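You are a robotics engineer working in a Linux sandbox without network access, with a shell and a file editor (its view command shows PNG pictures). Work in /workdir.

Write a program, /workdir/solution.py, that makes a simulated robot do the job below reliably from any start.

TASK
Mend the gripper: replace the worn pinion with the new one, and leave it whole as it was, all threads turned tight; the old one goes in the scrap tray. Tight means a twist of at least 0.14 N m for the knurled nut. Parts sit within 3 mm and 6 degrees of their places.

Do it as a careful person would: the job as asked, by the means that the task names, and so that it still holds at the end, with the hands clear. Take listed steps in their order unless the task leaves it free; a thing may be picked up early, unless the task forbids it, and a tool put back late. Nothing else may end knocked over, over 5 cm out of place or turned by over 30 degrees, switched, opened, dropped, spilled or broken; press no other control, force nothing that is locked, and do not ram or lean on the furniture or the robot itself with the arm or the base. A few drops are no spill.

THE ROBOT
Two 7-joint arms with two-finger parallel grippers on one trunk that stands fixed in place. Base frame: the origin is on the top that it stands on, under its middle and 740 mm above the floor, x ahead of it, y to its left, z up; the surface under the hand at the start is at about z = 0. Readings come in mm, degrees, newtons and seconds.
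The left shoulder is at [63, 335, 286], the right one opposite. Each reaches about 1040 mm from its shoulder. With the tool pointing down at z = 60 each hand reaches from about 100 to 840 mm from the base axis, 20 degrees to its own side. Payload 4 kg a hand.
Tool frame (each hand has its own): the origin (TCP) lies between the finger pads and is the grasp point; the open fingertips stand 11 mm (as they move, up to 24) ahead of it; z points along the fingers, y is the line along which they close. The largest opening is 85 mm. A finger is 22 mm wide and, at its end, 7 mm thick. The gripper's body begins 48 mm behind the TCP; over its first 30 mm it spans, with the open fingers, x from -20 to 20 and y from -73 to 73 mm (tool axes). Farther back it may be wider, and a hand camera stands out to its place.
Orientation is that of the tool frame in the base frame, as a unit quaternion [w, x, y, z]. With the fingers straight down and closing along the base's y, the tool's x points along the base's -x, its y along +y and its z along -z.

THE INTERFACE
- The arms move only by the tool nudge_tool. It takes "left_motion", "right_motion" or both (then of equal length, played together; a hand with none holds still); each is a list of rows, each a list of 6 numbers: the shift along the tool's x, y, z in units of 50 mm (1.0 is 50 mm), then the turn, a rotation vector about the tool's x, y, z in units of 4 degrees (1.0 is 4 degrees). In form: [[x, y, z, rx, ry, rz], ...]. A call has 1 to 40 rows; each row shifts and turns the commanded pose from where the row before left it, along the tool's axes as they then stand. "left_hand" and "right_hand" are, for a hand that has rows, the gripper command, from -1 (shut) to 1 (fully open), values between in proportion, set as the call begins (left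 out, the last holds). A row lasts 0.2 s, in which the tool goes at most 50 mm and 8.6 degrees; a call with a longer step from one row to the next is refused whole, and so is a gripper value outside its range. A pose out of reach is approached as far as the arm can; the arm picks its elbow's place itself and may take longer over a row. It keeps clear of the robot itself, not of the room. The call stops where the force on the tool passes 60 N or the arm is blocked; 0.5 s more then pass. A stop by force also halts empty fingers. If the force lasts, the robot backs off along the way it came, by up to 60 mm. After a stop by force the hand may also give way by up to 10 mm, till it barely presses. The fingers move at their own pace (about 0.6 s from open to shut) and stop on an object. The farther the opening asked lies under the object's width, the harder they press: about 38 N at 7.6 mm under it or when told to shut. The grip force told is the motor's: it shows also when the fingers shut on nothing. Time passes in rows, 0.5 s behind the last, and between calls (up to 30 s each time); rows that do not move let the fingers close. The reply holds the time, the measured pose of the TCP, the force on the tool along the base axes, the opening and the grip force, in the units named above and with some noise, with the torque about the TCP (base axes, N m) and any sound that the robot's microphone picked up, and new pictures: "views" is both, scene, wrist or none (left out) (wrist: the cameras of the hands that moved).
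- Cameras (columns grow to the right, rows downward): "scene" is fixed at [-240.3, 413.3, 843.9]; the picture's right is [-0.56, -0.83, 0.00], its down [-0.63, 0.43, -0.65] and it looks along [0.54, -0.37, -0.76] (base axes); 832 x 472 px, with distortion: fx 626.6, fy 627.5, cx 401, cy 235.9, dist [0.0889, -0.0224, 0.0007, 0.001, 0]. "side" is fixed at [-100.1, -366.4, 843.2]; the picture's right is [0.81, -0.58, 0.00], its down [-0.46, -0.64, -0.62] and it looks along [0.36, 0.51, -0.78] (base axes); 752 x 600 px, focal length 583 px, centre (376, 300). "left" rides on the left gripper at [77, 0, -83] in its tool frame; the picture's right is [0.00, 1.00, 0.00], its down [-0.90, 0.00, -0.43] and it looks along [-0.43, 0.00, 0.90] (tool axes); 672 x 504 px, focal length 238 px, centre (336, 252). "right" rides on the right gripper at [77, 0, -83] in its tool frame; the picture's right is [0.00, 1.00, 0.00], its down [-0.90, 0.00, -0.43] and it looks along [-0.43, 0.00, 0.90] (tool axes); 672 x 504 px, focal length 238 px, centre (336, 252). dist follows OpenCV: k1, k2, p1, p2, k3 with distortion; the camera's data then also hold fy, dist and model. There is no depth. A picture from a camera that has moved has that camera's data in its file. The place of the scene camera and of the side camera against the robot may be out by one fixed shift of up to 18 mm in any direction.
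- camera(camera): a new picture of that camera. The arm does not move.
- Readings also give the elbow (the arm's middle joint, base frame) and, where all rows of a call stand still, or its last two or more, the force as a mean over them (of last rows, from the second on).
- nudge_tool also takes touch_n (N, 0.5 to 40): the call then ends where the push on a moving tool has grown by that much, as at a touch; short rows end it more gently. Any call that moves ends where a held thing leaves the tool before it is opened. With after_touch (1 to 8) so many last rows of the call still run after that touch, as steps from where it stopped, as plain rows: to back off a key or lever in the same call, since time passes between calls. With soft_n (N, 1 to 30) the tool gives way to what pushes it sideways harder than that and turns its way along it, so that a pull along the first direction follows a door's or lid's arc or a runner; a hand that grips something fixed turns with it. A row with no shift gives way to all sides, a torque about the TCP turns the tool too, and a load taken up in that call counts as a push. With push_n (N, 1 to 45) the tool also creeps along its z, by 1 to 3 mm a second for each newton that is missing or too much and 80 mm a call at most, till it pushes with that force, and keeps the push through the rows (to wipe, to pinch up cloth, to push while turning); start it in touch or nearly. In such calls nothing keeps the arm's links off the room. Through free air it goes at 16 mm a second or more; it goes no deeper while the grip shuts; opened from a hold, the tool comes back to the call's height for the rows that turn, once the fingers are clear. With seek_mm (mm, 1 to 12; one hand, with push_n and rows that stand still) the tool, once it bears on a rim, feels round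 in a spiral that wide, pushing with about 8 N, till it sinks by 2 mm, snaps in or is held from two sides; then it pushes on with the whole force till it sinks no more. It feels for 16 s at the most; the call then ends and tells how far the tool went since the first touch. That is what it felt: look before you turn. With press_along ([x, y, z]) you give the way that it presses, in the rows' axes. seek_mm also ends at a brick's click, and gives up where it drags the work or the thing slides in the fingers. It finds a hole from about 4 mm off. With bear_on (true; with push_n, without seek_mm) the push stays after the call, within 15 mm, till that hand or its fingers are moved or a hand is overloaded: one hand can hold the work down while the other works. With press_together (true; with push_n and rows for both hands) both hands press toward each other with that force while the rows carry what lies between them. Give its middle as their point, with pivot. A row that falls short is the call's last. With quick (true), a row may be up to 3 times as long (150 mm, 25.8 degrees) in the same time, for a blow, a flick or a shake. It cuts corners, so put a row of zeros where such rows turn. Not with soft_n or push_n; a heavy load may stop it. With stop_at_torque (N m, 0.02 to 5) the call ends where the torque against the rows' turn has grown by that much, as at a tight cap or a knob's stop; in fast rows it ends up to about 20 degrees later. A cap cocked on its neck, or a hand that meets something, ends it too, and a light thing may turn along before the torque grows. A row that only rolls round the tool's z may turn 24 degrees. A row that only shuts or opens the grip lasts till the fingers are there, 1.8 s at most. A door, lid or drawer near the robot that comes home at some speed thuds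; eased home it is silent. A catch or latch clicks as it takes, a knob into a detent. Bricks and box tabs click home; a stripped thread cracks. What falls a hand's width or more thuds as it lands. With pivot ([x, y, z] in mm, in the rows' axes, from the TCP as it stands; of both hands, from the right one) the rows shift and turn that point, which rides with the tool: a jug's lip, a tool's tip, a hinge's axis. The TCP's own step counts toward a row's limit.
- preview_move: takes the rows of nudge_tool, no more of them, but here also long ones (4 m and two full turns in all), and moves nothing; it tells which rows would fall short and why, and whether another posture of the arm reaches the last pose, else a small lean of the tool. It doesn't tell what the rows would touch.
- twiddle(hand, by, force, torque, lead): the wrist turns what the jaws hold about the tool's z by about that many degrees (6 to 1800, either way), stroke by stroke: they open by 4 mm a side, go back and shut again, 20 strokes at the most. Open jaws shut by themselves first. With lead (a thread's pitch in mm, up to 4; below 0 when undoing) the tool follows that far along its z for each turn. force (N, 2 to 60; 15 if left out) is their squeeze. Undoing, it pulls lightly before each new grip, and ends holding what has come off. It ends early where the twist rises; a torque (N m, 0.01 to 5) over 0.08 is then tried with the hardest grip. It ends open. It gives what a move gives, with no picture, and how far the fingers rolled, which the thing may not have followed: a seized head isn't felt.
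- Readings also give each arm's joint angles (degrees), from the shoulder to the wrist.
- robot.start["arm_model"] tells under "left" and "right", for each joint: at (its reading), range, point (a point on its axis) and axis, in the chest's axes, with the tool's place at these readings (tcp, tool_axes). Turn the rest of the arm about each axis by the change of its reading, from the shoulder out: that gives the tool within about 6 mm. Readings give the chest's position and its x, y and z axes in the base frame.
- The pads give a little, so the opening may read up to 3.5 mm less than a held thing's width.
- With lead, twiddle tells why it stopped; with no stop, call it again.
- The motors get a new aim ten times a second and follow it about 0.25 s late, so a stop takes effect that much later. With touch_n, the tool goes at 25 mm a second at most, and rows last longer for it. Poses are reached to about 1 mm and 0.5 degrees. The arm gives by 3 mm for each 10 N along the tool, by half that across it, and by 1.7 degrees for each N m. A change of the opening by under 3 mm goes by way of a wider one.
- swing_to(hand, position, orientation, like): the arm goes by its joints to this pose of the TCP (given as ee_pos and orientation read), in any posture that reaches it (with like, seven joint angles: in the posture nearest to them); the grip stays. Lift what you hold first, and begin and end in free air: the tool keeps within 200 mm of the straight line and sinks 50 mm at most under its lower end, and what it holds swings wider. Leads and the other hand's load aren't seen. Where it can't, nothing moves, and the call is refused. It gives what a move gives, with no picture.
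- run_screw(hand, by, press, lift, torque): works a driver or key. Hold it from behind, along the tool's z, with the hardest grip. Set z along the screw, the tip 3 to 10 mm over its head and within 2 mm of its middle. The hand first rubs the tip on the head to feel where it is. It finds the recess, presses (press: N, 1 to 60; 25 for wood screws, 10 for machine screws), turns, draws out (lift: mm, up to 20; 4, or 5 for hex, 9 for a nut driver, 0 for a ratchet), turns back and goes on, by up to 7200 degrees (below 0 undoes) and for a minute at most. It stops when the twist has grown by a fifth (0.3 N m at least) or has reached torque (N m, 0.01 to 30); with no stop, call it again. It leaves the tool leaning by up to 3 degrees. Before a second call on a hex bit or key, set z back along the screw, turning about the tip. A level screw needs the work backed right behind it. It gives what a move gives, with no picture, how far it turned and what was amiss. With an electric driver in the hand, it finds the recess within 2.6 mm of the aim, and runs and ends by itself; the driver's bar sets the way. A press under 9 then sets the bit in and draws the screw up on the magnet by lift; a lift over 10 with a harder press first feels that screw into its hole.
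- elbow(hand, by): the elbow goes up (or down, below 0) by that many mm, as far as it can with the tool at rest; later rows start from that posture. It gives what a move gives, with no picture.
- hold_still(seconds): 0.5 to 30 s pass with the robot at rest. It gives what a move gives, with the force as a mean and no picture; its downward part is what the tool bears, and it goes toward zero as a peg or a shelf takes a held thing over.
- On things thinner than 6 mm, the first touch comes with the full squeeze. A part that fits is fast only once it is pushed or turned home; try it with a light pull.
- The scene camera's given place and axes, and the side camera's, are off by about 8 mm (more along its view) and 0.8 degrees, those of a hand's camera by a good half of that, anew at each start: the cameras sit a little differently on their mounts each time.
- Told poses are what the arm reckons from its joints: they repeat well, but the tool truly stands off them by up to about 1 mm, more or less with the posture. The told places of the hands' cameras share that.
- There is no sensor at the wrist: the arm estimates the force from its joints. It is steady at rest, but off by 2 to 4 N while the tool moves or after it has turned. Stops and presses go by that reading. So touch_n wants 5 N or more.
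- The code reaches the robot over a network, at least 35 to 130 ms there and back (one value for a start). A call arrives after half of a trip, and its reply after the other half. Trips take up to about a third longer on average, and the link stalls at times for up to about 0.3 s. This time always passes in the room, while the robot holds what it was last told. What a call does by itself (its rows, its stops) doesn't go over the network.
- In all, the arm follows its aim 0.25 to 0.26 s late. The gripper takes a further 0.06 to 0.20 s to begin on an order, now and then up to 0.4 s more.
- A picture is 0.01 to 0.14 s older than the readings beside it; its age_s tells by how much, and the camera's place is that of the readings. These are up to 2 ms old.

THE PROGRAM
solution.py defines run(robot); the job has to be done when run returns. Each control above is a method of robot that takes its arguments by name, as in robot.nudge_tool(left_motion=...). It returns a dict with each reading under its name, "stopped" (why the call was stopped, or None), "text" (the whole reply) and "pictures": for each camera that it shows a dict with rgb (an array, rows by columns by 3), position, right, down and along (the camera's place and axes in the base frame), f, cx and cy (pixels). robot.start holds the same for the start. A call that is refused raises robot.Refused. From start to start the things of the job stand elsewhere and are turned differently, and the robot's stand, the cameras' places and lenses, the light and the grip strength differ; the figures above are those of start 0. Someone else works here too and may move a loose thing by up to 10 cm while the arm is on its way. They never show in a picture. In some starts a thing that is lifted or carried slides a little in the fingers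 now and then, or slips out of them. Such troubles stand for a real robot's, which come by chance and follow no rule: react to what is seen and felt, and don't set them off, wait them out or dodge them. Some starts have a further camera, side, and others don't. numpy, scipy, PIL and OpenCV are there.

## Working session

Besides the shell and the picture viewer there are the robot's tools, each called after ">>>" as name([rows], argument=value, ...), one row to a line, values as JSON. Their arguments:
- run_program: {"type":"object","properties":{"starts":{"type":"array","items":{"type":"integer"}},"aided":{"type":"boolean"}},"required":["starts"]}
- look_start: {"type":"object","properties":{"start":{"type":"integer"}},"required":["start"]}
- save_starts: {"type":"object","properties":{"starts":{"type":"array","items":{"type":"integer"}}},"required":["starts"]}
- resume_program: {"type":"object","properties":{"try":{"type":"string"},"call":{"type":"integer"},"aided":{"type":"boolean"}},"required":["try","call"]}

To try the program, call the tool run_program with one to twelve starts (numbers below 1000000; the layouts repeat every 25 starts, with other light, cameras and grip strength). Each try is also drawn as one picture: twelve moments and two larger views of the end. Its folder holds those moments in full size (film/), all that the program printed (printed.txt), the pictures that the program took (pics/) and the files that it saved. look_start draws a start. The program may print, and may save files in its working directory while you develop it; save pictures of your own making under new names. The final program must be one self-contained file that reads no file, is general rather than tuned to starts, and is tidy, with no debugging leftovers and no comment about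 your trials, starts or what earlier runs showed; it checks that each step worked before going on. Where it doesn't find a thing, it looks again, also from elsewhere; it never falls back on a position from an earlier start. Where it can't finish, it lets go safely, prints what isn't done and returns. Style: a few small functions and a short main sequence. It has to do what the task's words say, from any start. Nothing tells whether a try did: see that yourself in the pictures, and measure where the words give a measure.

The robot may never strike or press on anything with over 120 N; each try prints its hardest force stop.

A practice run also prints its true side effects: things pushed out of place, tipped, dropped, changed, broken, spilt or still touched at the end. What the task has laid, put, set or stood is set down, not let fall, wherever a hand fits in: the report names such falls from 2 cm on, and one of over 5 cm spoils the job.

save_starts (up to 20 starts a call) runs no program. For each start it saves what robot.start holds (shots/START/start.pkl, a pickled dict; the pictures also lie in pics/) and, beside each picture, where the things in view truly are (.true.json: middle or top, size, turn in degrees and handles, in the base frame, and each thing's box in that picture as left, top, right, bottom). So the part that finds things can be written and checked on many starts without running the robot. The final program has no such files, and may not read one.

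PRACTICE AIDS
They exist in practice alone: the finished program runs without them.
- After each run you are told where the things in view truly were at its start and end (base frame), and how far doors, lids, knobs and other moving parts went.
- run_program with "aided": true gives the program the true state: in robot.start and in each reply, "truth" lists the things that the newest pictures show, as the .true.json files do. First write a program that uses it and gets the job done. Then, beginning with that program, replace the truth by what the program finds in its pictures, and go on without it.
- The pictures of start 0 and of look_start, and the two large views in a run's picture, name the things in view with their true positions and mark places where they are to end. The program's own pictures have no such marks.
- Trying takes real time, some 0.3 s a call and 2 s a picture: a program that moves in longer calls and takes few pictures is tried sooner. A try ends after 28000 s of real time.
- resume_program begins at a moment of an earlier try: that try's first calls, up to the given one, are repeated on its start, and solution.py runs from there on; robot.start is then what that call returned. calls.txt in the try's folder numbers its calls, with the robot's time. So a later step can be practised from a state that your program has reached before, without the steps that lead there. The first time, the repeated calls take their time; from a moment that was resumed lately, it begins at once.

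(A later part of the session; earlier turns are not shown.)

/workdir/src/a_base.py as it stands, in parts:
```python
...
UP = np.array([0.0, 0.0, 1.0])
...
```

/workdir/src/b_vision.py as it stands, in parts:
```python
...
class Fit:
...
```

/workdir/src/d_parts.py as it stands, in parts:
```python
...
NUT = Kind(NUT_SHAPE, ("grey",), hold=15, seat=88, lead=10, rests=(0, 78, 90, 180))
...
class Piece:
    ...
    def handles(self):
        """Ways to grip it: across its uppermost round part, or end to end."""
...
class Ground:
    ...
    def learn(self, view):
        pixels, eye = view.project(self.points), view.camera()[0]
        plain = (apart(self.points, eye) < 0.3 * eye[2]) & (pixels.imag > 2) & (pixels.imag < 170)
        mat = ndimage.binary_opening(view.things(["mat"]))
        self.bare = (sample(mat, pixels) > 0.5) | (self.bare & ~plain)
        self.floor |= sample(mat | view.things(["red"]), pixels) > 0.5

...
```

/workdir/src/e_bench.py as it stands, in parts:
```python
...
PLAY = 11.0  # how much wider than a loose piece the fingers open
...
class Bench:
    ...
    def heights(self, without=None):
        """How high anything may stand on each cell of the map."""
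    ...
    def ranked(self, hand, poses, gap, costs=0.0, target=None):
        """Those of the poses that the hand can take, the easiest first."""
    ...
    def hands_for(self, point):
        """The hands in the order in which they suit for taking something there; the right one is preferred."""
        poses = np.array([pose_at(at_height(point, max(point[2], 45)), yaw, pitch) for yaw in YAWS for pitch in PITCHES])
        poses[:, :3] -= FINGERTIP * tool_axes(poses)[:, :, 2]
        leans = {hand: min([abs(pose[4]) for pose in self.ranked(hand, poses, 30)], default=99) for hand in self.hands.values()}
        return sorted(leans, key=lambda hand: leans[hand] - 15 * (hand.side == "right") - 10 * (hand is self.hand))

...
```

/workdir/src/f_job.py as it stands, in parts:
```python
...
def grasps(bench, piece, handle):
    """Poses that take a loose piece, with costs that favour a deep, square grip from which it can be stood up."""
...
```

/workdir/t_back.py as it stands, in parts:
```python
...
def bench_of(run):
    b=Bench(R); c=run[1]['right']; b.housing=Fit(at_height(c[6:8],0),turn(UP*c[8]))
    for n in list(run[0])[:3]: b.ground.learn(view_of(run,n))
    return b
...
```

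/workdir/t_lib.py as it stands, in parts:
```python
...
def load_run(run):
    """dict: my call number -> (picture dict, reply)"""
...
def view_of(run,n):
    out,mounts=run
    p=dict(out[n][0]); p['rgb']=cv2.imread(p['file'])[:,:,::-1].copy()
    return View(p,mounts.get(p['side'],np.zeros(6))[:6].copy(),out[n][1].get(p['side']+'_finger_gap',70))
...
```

>>> run_program(starts=[21,12,19,2,5,7,8,11,13,15,16,18], aided=true)

```text
start 21: the program ran to its end; ended at 1059 s after 586 calls; force stops 0; side effects: none; picture: runs/028_start21/film.png
truly, at the start (base frame, mm): gripper housing middle [174.0, 123.0, 34.0], turned -73.0 degrees; finger rack middle [170.0, 112.0, 52.0], turned -73.0 degrees; finger rack middle [177.0, 135.0, 52.0], turned 107.0 degrees; pinion middle [289.0, 203.0, 11.0], turned -98.0 degrees; bearing bridge middle [174.0, 123.0, 61.0], turned -73.0 degrees; knurled nut middle [138.0, 112.0, 73.0], turned -73.0 degrees; knurled nut middle [209.0, 134.0, 73.0], turned -73.0 degrees; worn pinion middle [174.0, 123.0, 37.0], turned -73.0 degrees; scrap tray top [200.0, -170.0, 4.0], turned 90.0 degrees; leaflet middle [475.0, 48.0, 133.0], turned -82.0 degrees; spares dish middle [200.0, 320.0, 8.0], turned -90.0 degrees; scrap tray middle [200.0, -170.0, 8.0], turned -90.0 degrees
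truly, at the end (base frame, mm): gripper housing middle [174.0, 123.0, 34.0], turned -73.0 degrees; finger rack middle [171.0, 111.0, 52.0], turned -73.0 degrees; finger rack middle [178.0, 135.0, 52.0], turned 107.0 degrees; pinion middle [174.0, 123.0, 37.0], turned -72.0 degrees; bearing bridge middle [174.0, 122.0, 61.0], turned -73.0 degrees; knurled nut middle [139.0, 112.0, 73.0], turned -176.0 degrees; knurled nut middle [209.0, 134.0, 73.0], turned -176.0 degrees; worn pinion middle [214.0, -157.0, 15.0], turned -40.0 degrees; scrap tray top [200.0, -170.0, 4.0], turned 90.0 degrees; spares dish middle [200.0, 320.0, 8.0], turned -90.0 degrees
The bearing: dropped on purpose.
The bearing: the fingers met something on their way down.
The worn pinion: dropped on purpose.
The new pinion: it slipped out of the fingers.
real 1138 sim 1058.5 calls 586 MB 212

start 12: the program ran to its end; ended at 386 s after 261 calls; force stops 0; side effects: none; picture: runs/028_start12/film.png
truly, at the start (base frame, mm): gripper housing middle [166.0, 21.0, 34.0], turned -60.0 degrees; finger rack middle [166.0, 9.0, 52.0], turned -60.0 degrees; finger rack middle [167.0, 33.0, 52.0], turned 120.0 degrees; pinion middle [130.0, 185.0, 15.0], turned 16.0 degrees; bearing bridge middle [166.0, 21.0, 61.0], turned -60.0 degrees; knurled nut middle [134.0, 2.0, 73.0], turned -60.0 degrees; knurled nut middle [199.0, 39.0, 73.0], turned -60.0 degrees; worn pinion middle [166.0, 21.0, 37.0], turned -60.0 degrees; scrap tray top [200.0, -270.0, 4.0], turned 90.0 degrees; leaflet middle [425.0, -24.0, 133.0], turned -81.0 degrees; scrap tray middle [200.0, -270.0, 8.0], turned -90.0 degrees; spares dish middle [153.0, 226.0, 8.0], turned -90.0 degrees
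truly, at the end (base frame, mm): gripper housing middle [166.0, 21.0, 34.0], turned -60.0 degrees; finger rack middle [166.0, 9.0, 52.0], turned -60.0 degrees; finger rack middle [167.0, 32.0, 52.0], turned 120.0 degrees; pinion middle [130.0, 185.0, 15.0], turned 16.0 degrees; bearing bridge middle [166.0, 21.0, 61.0], turned -60.0 degrees; knurled nut middle [185.0, 69.0, 41.0], turned -73.0 degrees; knurled nut middle [198.0, 39.0, 73.0], turned -60.0 degrees; worn pinion middle [166.0, 21.0, 37.0], turned -60.0 degrees; scrap tray top [200.0, -270.0, 4.0], turned 90.0 degrees; scrap tray middle [200.0, -270.0, 8.0], turned -90.0 degrees
The first nut: dropped on purpose.
Stopped, because the first nut was not found. Not done: take off the first nut, take off the second nut, take off the bridge, take off the bearing, scrap the worn pinion, fit in the new pinion, fit in the bearing, fit in the bridge, screw on the first nut, screw on the second nut.
real 414 sim 386.2 calls 261 MB 212

start 19: the program ran to its end; ended at 1028 s after 584 calls; force stops 0; side effects: none; picture: runs/028_start19/film.png
truly, at the start (base frame, mm): gripper housing middle [135.0, 70.0, 34.0], turned -96.0 degrees; finger rack middle [127.0, 61.0, 52.0], turned -96.0 degrees; finger rack middle [142.0, 80.0, 52.0], turned 84.0 degrees; pinion middle [252.0, 95.0, 11.0], turned 50.0 degrees; bearing bridge middle [135.0, 70.0, 61.0], turned -96.0 degrees; knurled nut middle [98.0, 74.0, 73.0], turned -96.0 degrees; knurled nut middle [172.0, 67.0, 73.0], turned -96.0 degrees; worn pinion middle [135.0, 70.0, 37.0], turned -96.0 degrees; scrap tray top [200.0, -170.0, 4.0], turned 90.0 degrees; leaflet middle [444.0, 155.0, 133.0], turned -80.0 degrees; scrap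 tray middle [200.0, -170.0, 8.0], turned -90.0 degrees; spares dish middle [200.0, 320.0, 8.0], turned -90.0 degrees
truly, at the end (base frame, mm): gripper housing middle [135.0, 70.0, 34.0], turned -96.0 degrees; finger rack middle [127.0, 61.0, 52.0], turned -96.0 degrees; finger rack middle [142.0, 80.0, 52.0], turned 84.0 degrees; pinion middle [135.0, 70.0, 37.0], turned 25.0 degrees; bearing bridge middle [135.0, 70.0, 61.0], turned -95.0 degrees; knurled nut middle [98.0, 74.0, 73.0], turned -170.0 degrees; knurled nut middle [172.0, 66.0, 73.0], turned 158.0 degrees; worn pinion middle [214.0, -158.0, 15.0], turned -123.0 degrees; scrap tray top [200.0, -170.0, 4.0], turned 90.0 degrees; spares dish middle [200.0, 320.0, 8.0], turned -90.0 degrees; leaflet middle [444.0, 155.0, 133.0], turned -80.0 degrees
The worn pinion: dropped on purpose.
The bearing: it slipped out of the fingers.
The bridge: dropped on purpose.
real 1194 sim 1028.2 calls 584 MB 213

start 2: the program ran to its end; ended at 829 s after 459 calls; force stops 0; side effects: none; picture: runs/028_start2/film.png
truly, at the start (base frame, mm): gripper housing middle [245.0, 78.0, 34.0], turned -99.0 degrees; finger rack middle [237.0, 70.0, 52.0], turned -99.0 degrees; finger rack middle [253.0, 87.0, 52.0], turned 82.0 degrees; pinion middle [103.0, 35.0, 11.0], turned 48.0 degrees; bearing bridge middle [245.0, 78.0, 61.0], turned -99.0 degrees; knurled nut middle [208.0, 84.0, 73.0], turned -99.0 degrees; knurled nut middle [281.0, 73.0, 73.0], turned -99.0 degrees; worn pinion middle [245.0, 78.0, 37.0], turned -99.0 degrees; scrap tray top [200.0, -170.0, 4.0], turned 90.0 degrees; leaflet middle [459.0, 138.0, 133.0], turned -89.0 degrees; spares dish middle [200.0,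 320.0, 8.0], turned -90.0 degrees; scrap tray middle [200.0, -170.0, 8.0], turned -90.0 degrees
truly, at the end (base frame, mm): gripper housing middle [245.0, 78.0, 34.0], turned -99.0 degrees; finger rack middle [237.0, 70.0, 52.0], turned -99.0 degrees; finger rack middle [253.0, 87.0, 52.0], turned 81.0 degrees; pinion middle [246.0, 79.0, 37.0], turned -9.0 degrees; bearing bridge middle [245.0, 78.0, 61.0], turned -98.0 degrees; knurled nut middle [208.0, 84.0, 73.0], turned 112.0 degrees; knurled nut middle [282.0, 73.0, 73.0], turned 162.0 degrees; worn pinion middle [214.0, -158.0, 15.0], turned -98.0 degrees; scrap tray top [200.0, -170.0, 4.0], turned 90.0 degrees; spares dish middle [200.0, 320.0, 8.0], turned -90.0 degrees; leaflet middle [459.0, 138.0, 133.0], turned -89.0 degrees
real 893 sim 829.0 calls 459 MB 213

start 5: the program ran to its end; ended at 920 s after 525 calls; force stops 0; side effects: none; picture: runs/028_start5/film.png
truly, at the start (base frame, mm): gripper housing middle [156.0, 67.0, 34.0], turned -101.0 degrees; finger rack middle [148.0, 59.0, 52.0], turned -101.0 degrees; finger rack middle [164.0, 76.0, 52.0], turned 79.0 degrees; pinion middle [201.0, 208.0, 11.0], turned 6.0 degrees; bearing bridge middle [156.0, 67.0, 61.0], turned -101.0 degrees; knurled nut middle [120.0, 74.0, 73.0], turned -101.0 degrees; knurled nut middle [192.0, 60.0, 73.0], turned -101.0 degrees; worn pinion middle [156.0, 67.0, 37.0], turned -101.0 degrees; scrap tray top [200.0, -170.0, 4.0], turned 90.0 degrees; leaflet middle [435.0, 100.0, 133.0], turned -90.0 degrees; scrap tray middle [200.0, -170.0, 8.0], turned -90.0 degrees
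truly, at the end (base frame, mm): gripper housing middle [156.0, 67.0, 34.0], turned -102.0 degrees; finger rack middle [148.0, 59.0, 52.0], turned -102.0 degrees; finger rack middle [165.0, 75.0, 52.0], turned 79.0 degrees; pinion middle [157.0, 67.0, 37.0], turned -42.0 degrees; bearing bridge middle [157.0, 67.0, 61.0], turned -101.0 degrees; knurled nut middle [120.0, 74.0, 73.0], turned -158.0 degrees; knurled nut middle [193.0, 59.0, 73.0], turned 146.0 degrees; worn pinion middle [216.0, -157.0, 15.0], turned -99.0 degrees; scrap tray top [200.0, -170.0, 4.0], turned 90.0 degrees; spares dish middle [200.0, 320.0, 8.0], turned -90.0 degrees
The new pinion: dropped on purpose.
The second nut: dropped on purpose.
real 936 sim 919.6 calls 525 MB 213

start 7: the program ran to its end; ended at 470 s after 297 calls; force stops 0; side effects: none; picture: runs/028_start7/film.png
truly, at the start (base frame, mm): gripper housing middle [162.0, -32.0, 34.0], turned -66.0 degrees; finger rack middle [160.0, -43.0, 52.0], turned -66.0 degrees; finger rack middle [163.0, -20.0, 52.0], turned 114.0 degrees; pinion middle [284.0, 146.0, 11.0], turned -23.0 degrees; bearing bridge middle [162.0, -32.0, 61.0], turned -66.0 degrees; knurled nut middle [128.0, -47.0, 73.0], turned -66.0 degrees; knurled nut middle [195.0, -16.0, 73.0], turned -66.0 degrees; worn pinion middle [162.0, -32.0, 37.0], turned -66.0 degrees; scrap tray top [200.0, -270.0, 4.0], turned 90.0 degrees; leaflet middle [460.0, -59.0, 133.0], turned -80.0 degrees
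truly, at the end (base frame, mm): gripper housing middle [162.0, -32.0, 34.0], turned -65.0 degrees; finger rack middle [160.0, -44.0, 52.0], turned -65.0 degrees; finger rack middle [163.0, -20.0, 52.0], turned 115.0 degrees; pinion middle [284.0, 146.0, 11.0], turned -23.0 degrees; bearing bridge middle [162.0, -32.0, 61.0], turned -65.0 degrees; knurled nut middle [43.0, -58.0, 15.0], turned 15.0 degrees; knurled nut middle [195.0, -16.0, 73.0], turned -65.0 degrees; worn pinion middle [162.0, -32.0, 37.0], turned -65.0 degrees; scrap tray top [200.0, -270.0, 4.0], turned 90.0 degrees; scrap tray middle [200.0, -270.0, 8.0], turned -90.0 degrees
The first nut: dropped on purpose.
Stopped, because the first nut was not found. Not done: take off the first nut, take off the second nut, take off the bridge, take off the bearing, scrap the worn pinion, fit in the new pinion, fit in the bearing, fit in the bridge, screw on the first nut, screw on the second nut.
real 474 sim 470.1 calls 297 MB 213

start 8: the program ran to its end; ended at 1715 s after 866 calls; force stops 0; side effects: none; picture: runs/028_start8/film.png
truly, at the start (base frame, mm): gripper housing middle [192.0, 58.0, 34.0], turned -117.0 degrees; finger rack middle [182.0, 52.0, 52.0], turned -117.0 degrees; finger rack middle [202.0, 63.0, 52.0], turned 63.0 degrees; pinion middle [26.0, 106.0, 11.0], turned 90.0 degrees; bearing bridge middle [192.0, 58.0, 61.0], turned -117.0 degrees; knurled nut middle [159.0, 74.0, 73.0], turned -117.0 degrees; knurled nut middle [225.0, 41.0, 73.0], turned -117.0 degrees; worn pinion middle [192.0, 58.0, 37.0], turned -117.0 degrees; scrap tray top [200.0, -170.0, 4.0], turned 90.0 degrees; leaflet middle [457.0, -12.0, 133.0], turned -100.0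 degrees; scrap tray middle [200.0, -170.0, 8.0], turned -90.0 degrees; spares dish middle [200.0, 320.0, 8.0], turned -90.0 degrees
truly, at the end (base frame, mm): gripper housing middle [192.0, 57.0, 34.0], turned -117.0 degrees; finger rack middle [181.0, 52.0, 52.0], turned -117.0 degrees; finger rack middle [202.0, 64.0, 52.0], turned 63.0 degrees; pinion middle [192.0, 58.0, 37.0], turned 92.0 degrees; ball bearing middle [192.0, 57.0, 52.0], turned -117.0 degrees; bearing bridge middle [191.0, 57.0, 61.0], turned -117.0 degrees; knurled nut middle [159.0, 74.0, 73.0], turned 59.0 degrees; knurled nut middle [225.0, 41.0, 73.0], turned 137.0 degrees; worn pinion middle [214.0, -157.0, 15.0], turned -171.0 degrees; scrap tray top [200.0, -170.0, 4.0], turned 90.0 degrees; spares dish middle [200.0, 320.0, 8.0], turned -90.0 degrees
The bearing: dropped on purpose.
The first nut: dropped on purpose.
real 2000 sim 1714.8 calls 866 MB 213

start 11: the program ran to its end; ended at 892 s after 471 calls; force stops 0; side effects: none; picture: runs/028_start11/film.png
truly, at the start (base frame, mm): gripper housing middle [198.0, -13.0, 34.0], turned -94.0 degrees; finger rack middle [190.0, -22.0, 52.0], turned -94.0 degrees; finger rack middle [205.0, -3.0, 52.0], turned 86.0 degrees; pinion middle [77.0, 57.0, 11.0], turned -145.0 degrees; bearing bridge middle [197.0, -13.0, 61.0], turned -94.0 degrees; knurled nut middle [161.0, -10.0, 73.0], turned -94.0 degrees; knurled nut middle [234.0, -16.0, 73.0], turned -94.0 degrees; worn pinion middle [197.0, -13.0, 37.0], turned -94.0 degrees; scrap tray top [200.0, -270.0, 4.0], turned 90.0 degrees; leaflet middle [382.0, -157.0, 133.0], turned -92.0 degrees; scrap tray middle [200.0, -270.0, 8.0], turned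 -90.0 degrees; spares dish middle [200.0, 220.0, 8.0], turned -90.0 degrees
truly, at the end (base frame, mm): gripper housing middle [198.0, -13.0, 34.0], turned -95.0 degrees; finger rack middle [190.0, -22.0, 52.0], turned -94.0 degrees; finger rack middle [205.0, -4.0, 52.0], turned 85.0 degrees; pinion middle [197.0, -13.0, 37.0], turned 176.0 degrees; bearing bridge middle [197.0, -12.0, 61.0], turned -95.0 degrees; knurled nut middle [161.0, -10.0, 73.0], turned 177.0 degrees; knurled nut middle [235.0, -16.0, 73.0], turned 175.0 degrees; worn pinion middle [218.0, -263.0, 15.0], turned -69.0 degrees; scrap tray top [200.0, -270.0, 4.0], turned 90.0 degrees; leaflet middle [382.0, -157.0, 133.0], turned -92.0 degrees; scrap tray middle [200.0, -270.0, 8.0], turned -90.0 degrees; spares dish middle [200.0, 220.0, 8.0], turned -90.0 degrees
real 881 sim 892.2 calls 471 MB 214

start 13: the program ran to its end; ended at 953 s after 544 calls; force stops 0; side effects: none; picture: runs/028_start13/film.png
truly, at the start (base frame, mm): gripper housing middle [202.0, 81.0, 34.0], turned -98.0 degrees; finger rack middle [194.0, 72.0, 52.0], turned -98.0 degrees; finger rack middle [210.0, 90.0, 52.0], turned 82.0 degrees; pinion middle [65.0, 60.0, 11.0], turned 6.0 degrees; bearing bridge middle [202.0, 81.0, 61.0], turned -98.0 degrees; knurled nut middle [166.0, 86.0, 73.0], turned -98.0 degrees; knurled nut middle [239.0, 76.0, 73.0], turned -98.0 degrees; worn pinion middle [202.0, 81.0, 37.0], turned -98.0 degrees; scrap tray top [200.0, -170.0, 4.0], turned 90.0 degrees; leaflet middle [454.0, 85.0, 133.0], turned -98.0 degrees; scrap tray middle [200.0, -170.0, 8.0], turned -90.0 degrees; spares dish middle [200.0, 320.0, 8.0], turned -90.0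 degrees
truly, at the end (base frame, mm): gripper housing middle [202.0, 81.0, 34.0], turned -98.0 degrees; finger rack middle [194.0, 72.0, 52.0], turned -98.0 degrees; finger rack middle [210.0, 90.0, 52.0], turned 82.0 degrees; pinion middle [203.0, 81.0, 37.0], turned 22.0 degrees; bearing bridge middle [203.0, 81.0, 61.0], turned -98.0 degrees; knurled nut middle [166.0, 86.0, 73.0], turned 130.0 degrees; knurled nut middle [239.0, 76.0, 73.0], turned 164.0 degrees; worn pinion middle [213.0, -156.0, 15.0], turned -99.0 degrees; scrap tray top [200.0, -170.0, 4.0], turned 90.0 degrees; spares dish middle [200.0, 320.0, 8.0], turned -90.0 degrees
The bridge: dropped on purpose.
real 1183 sim 953.2 calls 544 MB 213

start 15: the program ran to its end; ended at 1242 s after 550 calls; force stops 0; side effects: none; picture: runs/028_start15/film.png
truly, at the start (base frame, mm): gripper housing middle [136.0, 39.0, 34.0], turned -103.0 degrees; finger rack middle [127.0, 31.0, 52.0], turned -103.0 degrees; finger rack middle [144.0, 47.0, 52.0], turned 77.0 degrees; pinion middle [295.0, 101.0, 11.0], turned -74.0 degrees; bearing bridge middle [136.0, 39.0, 61.0], turned -103.0 degrees; knurled nut middle [100.0, 47.0, 73.0], turned -103.0 degrees; knurled nut middle [172.0, 31.0, 73.0], turned -103.0 degrees; worn pinion middle [136.0, 39.0, 37.0], turned -103.0 degrees; scrap tray top [200.0, -170.0, 4.0], turned 90.0 degrees; leaflet middle [465.0, 31.0, 133.0], turned -92.0 degrees; scrap tray middle [200.0, -170.0, 8.0], turned -90.0 degrees; spares dish middle [200.0, 320.0, 8.0], turned -90.0 degrees
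truly, at the end (base frame, mm): gripper housing middle [136.0, 39.0, 34.0], turned -103.0 degrees; finger rack middle [127.0, 30.0, 52.0], turned -103.0 degrees; finger rack middle [144.0, 47.0, 52.0], turned 77.0 degrees; pinion middle [99.0, 71.0, 37.0], turned 146.0 degrees; ball bearing middle [164.0, 172.0, 4.0], turned -137.0 degrees; bearing bridge middle [292.0, 198.0, 9.0], turned -150.0 degrees; knurled nut middle [232.0, 24.0, 15.0], turned 150.0 degrees; knurled nut middle [227.0, -42.0, 15.0], turned 173.0 degrees; worn pinion middle [212.0, -158.0, 15.0], turned -172.0 degrees; scrap tray top [200.0, -170.0, 4.0], turned 90.0 degrees; spares dish middle [200.0, 320.0, 8.0], turned -90.0 degrees
The first nut: dropped on purpose.
The new pinion: dropped on purpose.
The new pinion: the fingers met something on their way down.
The new pinion: the fingers met something on their way down.
The new pinion: the fingers did not close on it.
The new pinion: the fingers met something on their way down.
The new pinion: the fingers did not close on it.
The new pinion: the fingers did not close on it.
The new pinion: the fingers did not close on it.
Stopped, because the new pinion gives trouble again and again. Not done: fit in the new pinion, fit in the bearing, fit in the bridge, screw on the first nut, screw on the second nut.
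real 1792 sim 1241.5 calls 550 MB 214

start 16: the program ran to its end; ended at 1205 s after 471 calls; force stops 0; side effects: none; picture: runs/028_start16/film.png
truly, at the start (base frame, mm): gripper housing middle [190.0, 61.0, 34.0], turned -99.0 degrees; finger rack middle [182.0, 53.0, 52.0], turned -99.0 degrees; finger rack middle [198.0, 70.0, 52.0], turned 81.0 degrees; pinion middle [324.0, 412.0, 11.0], turned 106.0 degrees; bearing bridge middle [190.0, 62.0, 61.0], turned -99.0 degrees; knurled nut middle [154.0, 67.0, 73.0], turned -99.0 degrees; knurled nut middle [227.0, 56.0, 73.0], turned -99.0 degrees; scrap tray top [200.0, -170.0, 4.0], turned 90.0 degrees; leaflet middle [414.0, 122.0, 133.0], turned -97.0 degrees; scrap tray middle [200.0, -170.0, 8.0], turned -90.0 degrees; spares dish middle [200.0, 320.0, 8.0], turned -90.0 degrees
truly, at the end (base frame, mm): gripper housing middle [190.0, 61.0, 34.0], turned -99.0 degrees; finger rack middle [182.0, 47.0, 52.0], turned -99.0 degrees; finger rack middle [199.0, 76.0, 52.0], turned 82.0 degrees; pinion middle [212.0, 196.0, 11.0], turned 98.0 degrees; ball bearing middle [191.0, 62.0, 52.0], turned -62.0 degrees; bearing bridge middle [189.0, 36.0, 46.0], turned 78.0 degrees; knurled nut middle [96.0, 158.0, 15.0], turned -152.0 degrees; knurled nut middle [290.0, 104.0, 10.0], turned -153.0 degrees; worn pinion middle [191.0, 62.0, 37.0], turned -70.0 degrees; scrap tray top [200.0, -170.0, 4.0], turned 90.0 degrees; spares dish middle [200.0, 320.0, 8.0], turned -90.0 degrees; leaflet middle [414.0, 122.0, 133.0], turned -97.0 degrees
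The second nut: dropped on purpose.
The bridge: dropped on purpose.
The bridge: the fingers met something on their way down.
The bridge: the fingers met something on their way down.
The bridge: the fingers did not close on it.
The bridge: the fingers did not close on it.
The bridge: the fingers met something on their way down.
The bridge: the fingers met something on their way down.
The bridge: the fingers did not close on it.
Stopped, because the bridge gives trouble again and again. Not done: take off the bridge, take off the bearing, scrap the worn pinion, fit in the new pinion, fit in the bearing, fit in the bridge, screw on the first nut, screw on the second nut.
real 2245 sim 1204.6 calls 471 MB 213

start 18: the program ran to its end; ended at 1470 s after 689 calls; force stops 0; side effects: none; picture: runs/028_start18/film.png
truly, at the start (base frame, mm): gripper housing middle [165.0, 85.0, 34.0], turned -64.0 degrees; finger rack middle [163.0, 74.0, 52.0], turned -64.0 degrees; finger rack middle [166.0, 97.0, 52.0], turned 116.0 degrees; pinion middle [320.0, 418.0, 11.0], turned 36.0 degrees; bearing bridge middle [165.0, 85.0, 61.0], turned -64.0 degrees; knurled nut middle [132.0, 69.0, 73.0], turned -64.0 degrees; knurled nut middle [198.0, 102.0, 73.0], turned -64.0 degrees; scrap tray top [200.0, -170.0, 4.0], turned 90.0 degrees; leaflet middle [385.0, 53.0, 133.0], turned -95.0 degrees; scrap tray middle [200.0, -170.0, 8.0], turned -90.0 degrees; spares dish middle [200.0, 320.0, 8.0], turned -90.0 degrees
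truly, at the end (base frame, mm): gripper housing middle [165.0, 85.0, 34.0], turned -64.0 degrees; finger rack middle [163.0, 73.0, 52.0], turned -63.0 degrees; finger rack middle [166.0, 97.0, 52.0], turned 117.0 degrees; pinion middle [165.0, 86.0, 37.0], turned 27.0 degrees; bearing bridge middle [164.0, 86.0, 61.0], turned -64.0 degrees; knurled nut middle [132.0, 69.0, 73.0], turned -169.0 degrees; knurled nut middle [256.0, -56.0, 10.0], turned 110.0 degrees; worn pinion middle [222.0, -149.0, 15.0], turned -67.0 degrees; scrap tray top [199.0, -169.0, 4.0], turned 90.0 degrees; spares dish middle [200.0, 320.0, 8.0], turned -90.0 degrees
The bridge: dropped on purpose.
The second nut: dropped on purpose.
The second nut: the fingers met something on their way down.
The second nut: the fingers did not close on it.
The second nut: the fingers did not close on it.
The second nut: the fingers did not close on it.
The second nut: the fingers did not close on it.
The second nut: the fingers did not close on it.
The second nut: the fingers did not close on it.
Stopped, because the second nut gives trouble again and again. Not done: screw on the second nut.
real 1779 sim 1469.7 calls 689 MB 213
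```

```bash
cd /workdir; cat ev.sh tr.sh; grep -n 'INJECT' runs/028_start18/trace.txt; awk '/INJECT second nut/{f=1} f' runs/028_start18/trace.txt | grep -v 'previ\|camer\|elbow' | cut -c1-210 | head -60
```

```text
#!/bin/bash
# ev.sh run [from] [to]: the notes, with the last call number
awk -v a=${2:-0} -v b=${3:-99999} '$1+0>0{n=$1} /#/&&n>=a&&n<=b{sub(/^ *# /,""); print n": "$0}' /workdir/runs/$1/trace.txt | grep -v ": lid\|: pull\|in_hand\|: tray\|: upright\|calibration" | sed -E 's/([0-9]\.[0-9][0-9])[0-9]+/\1/g; s/, /,/g' | cut -c1-${W:-170}
#!/bin/bash
# tr.sh run from to : compact trace
awk -v a=$2 -v b=$3 '$1+0>0{n=$1} n>=a&&n<=b' /workdir/runs/$1/trace.txt | grep -v " camer \| previ .*every row" | sed -e 's/ Mz[-0-9.]*//' -e "s/'right_hand'/rh/; s/'left_hand'/lh/; s/'touch_n'/tn/; s/; the commanded pose.*one//; s/ nudge//" | ( [ -z "$J" ] && sed -e 's/ J\[[^]]*\]//' || cat ) | cut -c1-${W:-210}
253:   # INJECT bridge [267.89, -129.47, 222.0] [-3.02, -238.24, 222.0]
597:   # INJECT second nut [212.42, 16.6, 122.98] [12.02, -82.72, 122.98]
   # INJECT second nut [212.42, 16.6, 122.98] [12.02, -82.72, 122.98]
509 nudge r1 {'right_hand': -0.37} t953.8 [213.0,17.1,124.0] [-132.8,-2.3,-0.1] F[0.5,-2.2,-0.5] Mz-0.07 g27.2/0.0 J[54,26,-16,112,9,45,-27]
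510 nudge r5  t955.4 [206.8,69.8,123.5] [-146.4,15.3,-0.1] F[1.3,-0.9,1.2] Mz-0.01 g27.2/0.2 J[77,24,0,118,22,28,-62]
   # MISHAP second nut dropped on purpose
511 nudge r1 {'right_hand': -0.12} t956.5 [206.8,69.7,123.4] [-146.4,15.3,-0.1] F[0.6,-1.1,0.3] Mz-0.03 g37.1/0.1 J[77,24,0,118,22,28,-63]
512 nudge r4  t957.9 [206.4,69.6,168.6] [-146.4,15.3,-0.1] F[0.1,-0.4,1.1] Mz0.02 g37.1/0.1 J[75,19,-3,115,19,37,-58]
514 nudge r7 {'right_hand': 0.65} t960.9 [214.6,75.0,106.4] [-120.0,0.0,-0.3] F[1.4,-0.1,0.3] Mz-0.07 g70.1/0.0 J[58,33,-16,105,12,44,-20]
518 nudge r11 {'right_hand': 0.65} t964.8 [167.1,15.1,115.8] [165.1,-0.2,0.1] F[1.3,-1.5,0.3] Mz-0.05 g70.1/0.1 J[75,23,4,118,-3,38,-85]
   # upright second nut [218.29, 65.8, 35.48] 0.0 0.16
   # locate second nut [214.21, 74.75, 30.0] [214.21, 74.75, 30.0] -42.88 0.0 None TRUE [132.0, 69.0, 73.0] yaw -169.0 tilt 0
   # guess second nut [193.61, -50.76, 30.0] 50.88
522 nudge r11 {'right_hand': 0.65} t969.7 [193.4,-50.1,85.7] [-119.7,-0.1,0.1] F[-0.5,0.4,-0.4] Mz-0.12 g70.1/0.0 J[52,24,-16,129,13,28,-18]
526 nudge r9 {'right_hand': 0.65} t973.2 [194.1,-50.4,85.2] [0.1,0.1,0.2] F[-2.4,-1.0,2.0] Mz0.08 g70.1/0.1 J[28,33,-49,128,43,37,72]
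   # upright second nut [201.85, -45.8, 23.93] 0.0 0.08
   # locate second nut [193.61, -50.76, 30.0] [193.61, -50.76, 30.0] 54.49 0.0 None TRUE [261.0, -65.0, 11.0] yaw 147.0 tilt 90
   # guess second nut [258.98, -63.37, 30.0] 87.24
530 nudge r3 {'right_hand': 0.65} t975.9 [259.4,-63.0,85.7] [-14.7,0.3,0.2] F[-1.3,0.2,1.9] Mz0.11 g70.1/0.1 J[19,33,-46,124,40,38,72]
534 nudge r25 {'right_hand': 0.65} t982.7 [212.4,-122.4,99.9] [165.1,-0.0,-0.2] F[1.4,-0.7,0.7] Mz-0.05 g70.1/0.0 J[55,16,2,138,-1,26,-67]
   # upright second nut [257.16, -73.48, 23.67] 0.0 0.21
   # blob [258.98, -68.37, 13.0] 0.8399999737739563
538 nudge r5 {'right_hand': 0.65} t985.9 [211.9,-7.1,83.4] [-164.9,-0.0,0.1] F[0.3,-0.9,0.3] Mz-0.04 g70.1/0.0 J[60,27,-6,121,5,32,-55]
   # fallen [269.35, -53.23, 9.87] [0.55, 0.83, 0.0] 0.37 0.65
   # fallen [269.53, -53.52, 9.68] [0.56, 0.83, -0.01] 0.36 0.65
   # locate second nut [258.98, -63.37, 30.0] [269.35, -53.23, 9.87] -33.46 90.0 (np.float64(0.37), np.float64(-0.1)) TRUE [261.0, -65.0, 11.0] yaw 147.0 tilt 90
542 nudge r29  t1022.7 [331.3,-458.9,359.6] [154.7,-0.2,-0.1] F[1.4,-1.8,0.0] Mz-0.12 g70.1/0.1 J[11,-3,35,99,2,83,-1]
544 nudge l33 {'left_hand': -0.23} t1030.4 [259.9,-61.6,54.8] [-153.2,29.9,0.3] F[4.8,-0.7,-1.8] Mz0.02 g33.3/0.0 J[-82,-47,-151,102,12,42,-113]
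545 nudge l2  t1031.4 [259.7,-61.7,54.0] [-153.5,30.2,-0.4] F[4.7,0.4,-1.6] Mz-0.14 g33.3/0.1 J[-82,-48,-151,102,12,43,-113]
546 nudge l7 {'touch_n': 8} t1033.7 [258.7,-61.2,32.7] [-153.6,30.3,-0.2] F[-1.9,0.1,1.0] Mz-0.1 g32.8/0.0 J[-82,-50,-152,102,12,40,-114] STOP stopped in row 7 (left hand): the force on the tool changed by as m
   # MISHAP second nut the fingers met something on their way down
547 nudge l1 {'left_hand': 0.01} t1034.7 [259.7,-61.7,32.3] [-153.4,30.3,0.0] F[-2.1,0.2,1.3] Mz-0.11 g42.9/0.3 J[-82,-50,-152,102,12,40,-114]
548 nudge l4  t1036.1 [259.3,-61.5,77.3] [-153.4,30.3,-0.1] F[-1.7,-0.5,0.1] Mz-0.07 g42.9/0.0 J[-82,-45,-151,102,13,45,-112]
551 nudge l35  t1044.3 [329.5,458.9,359.5] [-154.3,-0.1,-0.0] F[-0.6,-0.9,-1.0] Mz-0.09 g42.9/0.0 J[-98,27,-106,97,26,91,-34]
554 nudge r30 {'right_hand': 0.65} t1053.5 [266.9,-51.0,77.9] [-14.6,0.5,-0.1] F[0.2,-0.4,1.1] Mz0.09 g70.1/0.0 J[49,27,-6,123,4,30,108]
558 nudge r29 {'right_hand': 0.65} t1060.9 [205.3,-96.9,81.3] [150.3,-0.3,-0.2] F[1.5,-1.1,-0.3] Mz-0.01 g70.1/0.0 J[93,26,47,137,-39,31,-44]
559 nudge r2  t1061.9 [208.4,-99.1,81.2] [149.9,0.2,-0.1] F[-0.1,-1.8,1.2] Mz-0.1 g70.1/0.1 J[93,26,47,137,-38,31,-45]
   # upright second nut [268.53, -53.08, 10.53] 90.0 0.33
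   # blob [259.35, -65.73, 13.0] 0.8500000238418579
563 nudge r7 {'right_hand': 0.65} t1065.7 [229.0,4.1,82.7] [179.9,0.1,0.1] F[0.1,-1.4,0.8] Mz-0.05 g70.1/0.1 J[90,32,37,119,-31,39,-32]
   # fallen [269.02, -52.99, 9.75] [0.55, 0.84, 0.0] 0.37 0.66
   # fallen [269.37, -52.89, 9.93] [0.54, 0.84, 0.02] 0.37 0.66
   # locate second nut [269.35, -53.23, 10.75] [269.02, -52.99, 9.75] -33.2 90.0 (np.float64(0.37), np.float64(-0.11)) TRUE [261.0, -65.0, 11.0] yaw 147.0 tilt 90
567 nudge r28  t1102.3 [329.9,-460.3,360.6] [154.0,-0.0,0.4] F[0.4,-1.1,1.2] Mz0.05 g70.1/0.0 J[77,-29,67,100,27,92,-37]
570 nudge l35 {'left_hand': -0.23} t1112.1 [259.1,-60.5,53.0] [26.7,-20.3,0.2] F[-2.0,0.6,1.4] Mz0.34 g32.8/0.0 J[42,58,-59,104,70,75,22]
572 nudge l2  t1115.4 [260.2,-60.7,53.0] [26.9,-19.8,-0.3] F[-2.7,-0.2,1.8] Mz0.21 g32.8/0.1 J[65,42,-17,105,43,48,42]
573 nudge l7 {'touch_n': 8} t1117.4 [259.6,-61.1,28.4] [26.9,-19.8,-0.3] F[-0.9,-1.7,2.5] Mz0.25 g32.8/0.0 J[66,45,-16,105,45,46,39]
574 nudge l1 {'left_hand': -0.7} t1118.4 [260.1,-60.4,27.7] [26.9,-19.8,-0.3] F[-0.3,-2.1,-0.5] Mz0.18 g24.0/37.6 J[66,45,-16,106,45,45,39] <knurled nut rel[6.9,-2.2,15.3] tilt87>
   # MISHAP second nut the fingers did not close on it
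575 nudge l1 {'left_hand': -0.2} t1119.4 [259.9,-60.2,27.6] [26.9,-19.8,-0.3] F[0.5,-1.5,0.1] Mz0.33 g33.9/0.1 J[66,45,-16,106,45,45,39]
576 nudge l5  t1121.0 [260.1,-60.4,72.1] [26.9,-19.8,-0.3] F[0.5,-0.8,-1.3] Mz-0.01 g34.4/0.0 J[64,40,-19,104,42,51,44]
579 nudge l35  t1129.3 [331.8,459.5,359.6] [-154.3,0.0,-0.1] F[2.4,-1.7,-1.8] Mz-0.43 g34.4/0.0 J[-2,-2,23,99,1,83,-1]
581 nudge r30 {'right_hand': 0.65} t1137.7 [270.1,-53.9,72.2] [-15.2,-0.1,-0.1] F[0.0,-0.5,0.7] Mz0.11 g70.1/0.1 J[57,28,6,124,-5,29,118]
585 nudge r29 {'right_hand': 0.65} t1145.2 [208.6,-98.9,80.9] [149.5,-0.1,0.3] F[1.5,-0.8,1.5] Mz0.04 g70.1/0.0 J[100,30,59,137,-46,36,-35]
   # upright second nut [268.53, -46.61, -0.6] 90.0 0.17
   # blob [259.02, -62.99, 13.0] 0.8500000238418579
589 nudge r7 {'right_hand': 0.65} t1149.0 [212.2,-3.2,92.7] [-165.1,-0.1,0.5] F[1.1,-1.6,0.0] Mz-0.1 g70.1/0.0 J[99,32,47,121,-36,42,-13]
   # fallen [270.63, -52.09, 10.01] [0.71, 0.7, 0.0] 0.38 0.67
   # fallen [270.77, -52.2, 9.65] [0.72, 0.7, 0.0] 0.38 0.67
   # locate second nut [269.02, -52.99, 10.77] [270.63, -52.09, 10.01] -45.51 90.0 (np.float64(0.38), np.float64(-0.12)) TRUE [260.0, -62.0, 11.0] yaw 134.0 tilt 90
593 nudge r28  t1185.6 [328.8,-459.1,361.0] [154.2,0.1,-0.0] F[0.4,-1.7,0.8] Mz0.01 g70.1/0.0 J[81,-34,64,100,31,96,-44]
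596 nudge l35 {'left_hand': -0.23} t1195.6 [263.4,-57.9,55.1] [14.7,-9.9,-0.0] F[-0.8,-1.5,1.1] Mz0.25 g33.3/0.0 J[56,39,-20,108,37,39,64]
```

```bash
cd /workdir && J=1 ./tr.sh 028_start18 538 545 | cut -c1-150; grep '^54[01] ' runs/028_start18/trace.txt; cat > t_pick.py <<'E'
from t_back import *
run=load_run('028_start18'); b=bench_of(run)
for n,(p,r) in run[0].items():
    if p['position'][2]>370 and n<540: b.ground.learn(view_of(run,n))
nut=Piece('n',NUT,1); z=np.array([.55,.835,0]); x=np.cross(z,UP); nut.fit=Fit(np.array([269.35,-53.23,10.75]),np.column_stack([x,np.cross(z,x),z]))
b.pieces=[nut]
print([h.side for h in b.hands_for(nut.middle)])
for h in nut.handles():
    t0=time.time(); g=list(grasps(b,nut,h)); print('handle',h.width,len(g),time.time()-t0)
    poses,costs=zip(*g)
    for p,c in sorted(g,key=lambda x:x[1])[:8]: print(p,round(c))
    for hand in b.hands.values():
        r=b.ranked(hand,poses,h.span+PLAY,costs=np.array(costs),target=nut); print(hand.side,len(r),[(round(p[3]),round(p[4])) for p in r[:6]])
hm=b.heights(); im=np.uint8(np.clip(hm*2,0,255)); cv2.imwrite('v/m.png',im[::-1,::-1])
E
python t_pick.py
```

```text
538 r5 {rh: 0.65} t985.9 [211.9,-7.1,83.4] [-164.9,-0.0,0.1] F[0.3,-0.9,0.3] g70.1/0.0 J[60,27,-6,121,5,32,-55]
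   # fallen [269.35, -53.23, 9.87] [0.55, 0.83, 0.0] 0.37 0.65
   # fallen [269.53, -53.52, 9.68] [0.56, 0.83, -0.01] 0.36 0.65
   # locate second nut [258.98, -63.37, 30.0] [269.35, -53.23, 9.87] -33.46 90.0 (np.float64(0.37), np.float64(-0.1)) TRUE [261.0, -65.0, 11.0] yaw 14
542 r29  t1022.7 [331.3,-458.9,359.6] [154.7,-0.2,-0.1] F[1.4,-1.8,0.0] g70.1/0.1 J[11,-3,35,99,2,83,-1]
544 l33 {lh: -0.23} t1030.4 [259.9,-61.6,54.8] [-153.2,29.9,0.3] F[4.8,-0.7,-1.8] g33.3/0.0 J[-82,-47,-151,102,12,42,-113]
545 l2  t1031.4 [259.7,-61.7,54.0] [-153.5,30.2,-0.4] F[4.7,0.4,-1.6] g33.3/0.1 J[-82,-48,-151,102,12,43,-113]
540 previ r1  every row is in reach
541 previ r15  every row is in reach
['right', 'left']
handle 21.8 60 0.2854018211364746
[270.83 -50.98  23.26  56.63  58.     0.  ] 11
[270.05 -52.17  27.34 236.63 -30.     0.  ] 19
[271.8  -49.51  24.74  56.63  50.     0.  ] 21
[269.44 -53.1   27.66 236.63 -20.     0.  ] 31
[266.61 -48.72  23.79  86.63  58.     0.  ] 60
[274.58 -53.96  23.79 386.63  58.     0.  ] 60
[270.38 -51.67  26.34  56.63  40.     0.  ] 64
[266.48 -50.98  27.34 266.63 -30.     0.  ] 68
right 0 []
left 3 [(207, 30), (387, -20), (207, 40)]
handle 30.0 20 0.10947942733764648
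[255.39 -61.99  29.54 326.63 -20.     0.  ] 100
[266.81 -69.52  29.54 326.63  20.     0.  ] 100
[258.2  -63.84  30.45 326.63 -10.     0.  ] 100
[264.   -67.67  30.45 326.63  10.     0.  ] 100
[272.82 -73.48  25.14 326.63  50.     0.  ] 100
[266.81 -69.52  29.54 146.63 -20.     0.  ] 100
[255.39 -61.99  29.54 146.63  20.     0.  ] 100
[261.1  -65.75  30.75 326.63   0.     0.  ] 100
right 5 [(327, -10), (327, -20), (147, 30), (147, 40), (147, 50)]
left 3 [(147, 30), (147, 40), (147, 50)]
```

```bash
cd /workdir && W=150 ./ev.sh 028_start7 | awk '/INJECT/{f=1} f' | grep -v fallen | head -40; echo; W=150 ./ev.sh 028_start8 | awk '/INJECT/{f=1} f' | grep 'INJECT\|set_down\|MISHAP\|locate' | grep -v ' None ' | head -30;  W=150 ./ev.sh 028_start8 | grep -c guess
```

```text
132: INJECT first nut [125.58,-46.14,118.6] [-39.07,1.99,118.6]
134: MISHAP first nut dropped on purpose
143: locate first nut [157.82,-33.51,71.4] [157.82,-33.51,71.4] -144.05 0.0 None TRUE [195.0,-16.0,73.0] yaw -65.0 tilt 0
143: guess first nut [362.78,151.07,30.0] 117.5
151: locate first nut [362.78,151.07,30.0] [362.78,151.07,30.0] 38.88 0.0 None TRUE [195.0,-16.0,73.0] yaw -65.0 tilt 0
155: guess first nut [56.59,-55.26,30.0] 105.43
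165: blob [46.59,-60.26,13.0] 0.56
165: locate first nut [56.59,-55.26,30.0] [42.7,-58.77,11.02] 105.25 0.0 (np.float64(0.49),0.0) TRUE [43.0,-58.0,15.0] yaw 15.0 tilt 180
173: guess first nut [160.06,-459.56,30.0] 127.02
184: locate first nut [160.06,-459.56,30.0] [160.06,-459.56,30.0] -12.84 0.0 None TRUE [43.0,-58.0,15.0] yaw 15.0 tilt 180
196: guess first nut [117.36,-458.32,30.0] 151.71
228: locate first nut [117.36,-458.32,30.0] [117.36,-458.32,30.0] -18.91 0.0 None TRUE [43.0,-58.0,15.0] yaw 15.0 tilt 180
240: guess first nut [37.25,-66.38,30.0] 166.33
247: locate first nut [37.25,-66.38,30.0] [44.07,-57.9,17.82] 32.51 0.0 (np.float64(0.4),0.0) TRUE [43.0,-58.0,15.0] yaw 15.0 tilt 180
251: guess first nut [42.83,-59.79,30.0] 47.18
257: blob [45.33,-57.29,13.0] 0.79
257: locate first nut [42.83,-59.79,30.0] [42.71,-58.36,11.18] -98.94 0.0 (np.float64(0.54),0.0) TRUE [43.0,-58.0,15.0] yaw 15.0 tilt 180
257: guess first nut [362.78,151.07,30.0] 117.5
267: locate first nut [362.78,151.07,30.0] [362.78,151.07,30.0] 38.88 0.0 None TRUE [195.0,-16.0,73.0] yaw -65.0 tilt 0
267: guess first nut [160.06,-459.56,30.0] 127.02
280: locate first nut [160.06,-459.56,30.0] [160.06,-459.56,30.0] -12.84 0.0 None TRUE [43.0,-58.0,15.0] yaw 15.0 tilt 180
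280: guess first nut [117.36,-458.32,30.0] 151.71
292: locate first nut [117.36,-458.32,30.0] [117.36,-458.32,30.0] -18.91 0.0 None TRUE [43.0,-58.0,15.0] yaw 15.0 tilt 180
292: guess first nut [181.44,653.89,30.0] 222.06
292: locate first nut [181.44,653.89,30.0] [181.44,653.89,30.0] 13.42 0.0 None TRUE [195.0,-16.0,73.0] yaw -65.0 tilt 0

221: INJECT bearing [189.1,59.36,86.5] [-2.94,0.31,86.5]
223: MISHAP bearing dropped on purpose
244: locate bearing [176.14,72.5,52.0] [175.8,72.46,48.54] 83.13 67.37 (np.float64(0.45),np.float64(0.02)) TRUE [174.0,73.0,47.0] yaw -112.0 tilt 121
276: locate bearing [164.43,-117.8,7.0] [163.09,-103.74,14.08] -0.26 97.7 (np.float64(0.38),np.float64(0.8)) 
317: locate bearing [229.35,257.59,7.0] [224.38,255.9,9.36] -3.1 78.77 (np.float64(0.63),np.float64(0.05)) TRUE [174.0,73.0,47.0] yaw -112.0 tilt 121
361: locate bearing [176.14,72.5,52.0] [175.62,72.23,47.01] 71.42 68.17 (np.float64(0.5),np.float64(-0.09)) TRUE [174.0,73.0,47.0] yaw -112.0 tilt 121
373: locate bearing [175.62,72.23,47.01] [176.27,72.6,48.55] 76.74 63.9 (np.float64(0.43),np.float64(0.02)) TRUE [174.0,73.0,47.0] yaw -112.0 tilt 121
414: locate bearing [232.57,256.78,7.0] [233.35,255.45,17.32] 1.57 90.0 (np.float64(0.35),np.float64(0.18)) TRUE [174.0,73.0,47.0] yaw -112.0 tilt 121
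478: locate bearing [162.35,-122.27,7.0] [167.71,-104.78,16.12] 1.77 90.0 (np.float64(0.46),np.float64(0.8)) TRUE [174.0,73.0,47.0] yaw -112.0 tilt 12
506: locate bearing [176.76,72.0,52.0] [176.34,72.55,48.32] 82.96 66.22 (np.float64(0.46),np.float64(-0.01)) TRUE [174.0,73.0,47.0] yaw -112.0 tilt 12
517: set_down bearing [58.0,160.0,0.0] 0.47
536: set_down worn pinion [213.87,-157.74,4.0] 0.03
551: locate new pinion [25.24,106.03,22.0] [25.14,106.57,22.33] -0.4 0.0 (np.float64(0.53),0.0) TRUE [26.0,106.0,11.0] yaw 90.0 tilt 0
573: locate new pinion [25.14,106.57,22.0] [25.16,106.37,22.59] -0.12 0.0 (np.float64(0.54),0.0) TRUE [26.0,106.0,11.0] yaw 90.0 tilt 0
595: locate bearing [58.0,160.0,7.0] [57.03,160.02,7.36] 86.27 0.0 (np.float64(0.52),0.0) TRUE [58.0,160.0,14.0] yaw -123.0 tilt 178
618: locate bridge [294.0,196.0,18.0] [293.31,196.57,18.63] -60.12 0.0 (np.float64(0.65),0.0) TRUE [294.0,196.0,9.0] yaw -150.0 tilt 0
643: locate first nut [280.0,-4.0,30.0] [279.67,-3.99,30.04] 96.79 0.0 (np.float64(0.78),0.0) TRUE [280.0,-5.0,15.0] yaw -169.0 tilt 0
652: INJECT first nut [164.41,79.62,119.6] [-34.13,7.16,119.6]
654: MISHAP first nut dropped on purpose
683: locate first nut [261.17,216.63,30.0] [260.05,206.8,12.29] 140.56 78.0 (np.float64(0.5),np.float64(-0.28)) TRUE [263.0,221.0,10.0] yaw -50.0 tilt
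695: set_down first nut [214.0,200.0,0.0] 0.12
712: locate first nut [214.0,200.0,30.0] [202.35,200.41,9.7] 91.9 90.0 (np.float64(0.41),np.float64(-0.19)) TRUE [218.0,201.0,11.0] yaw -89.0 tilt 90
724: locate first nut [202.35,200.41,10.77] [202.54,200.94,10.37] 90.92 90.0 (np.float64(0.43),np.float64(-0.22)) TRUE [218.0,201.0,11.0] yaw -89.0 ti
737: set_down first nut [326.0,90.0,0.0] 0.35
750: locate first nut [326.0,90.0,30.0] [326.57,90.41,29.89] -15.14 0.0 (np.float64(0.76),0.0) TRUE [327.0,90.0,15.0] yaw 90.0 tilt 0
810: locate second nut [120.0,156.0,30.0] [120.23,156.64,29.91] 106.61 0.0 (np.float64(0.69),0.0) TRUE [121.0,156.0,15.0] yaw -164.0 tilt 0
20
```

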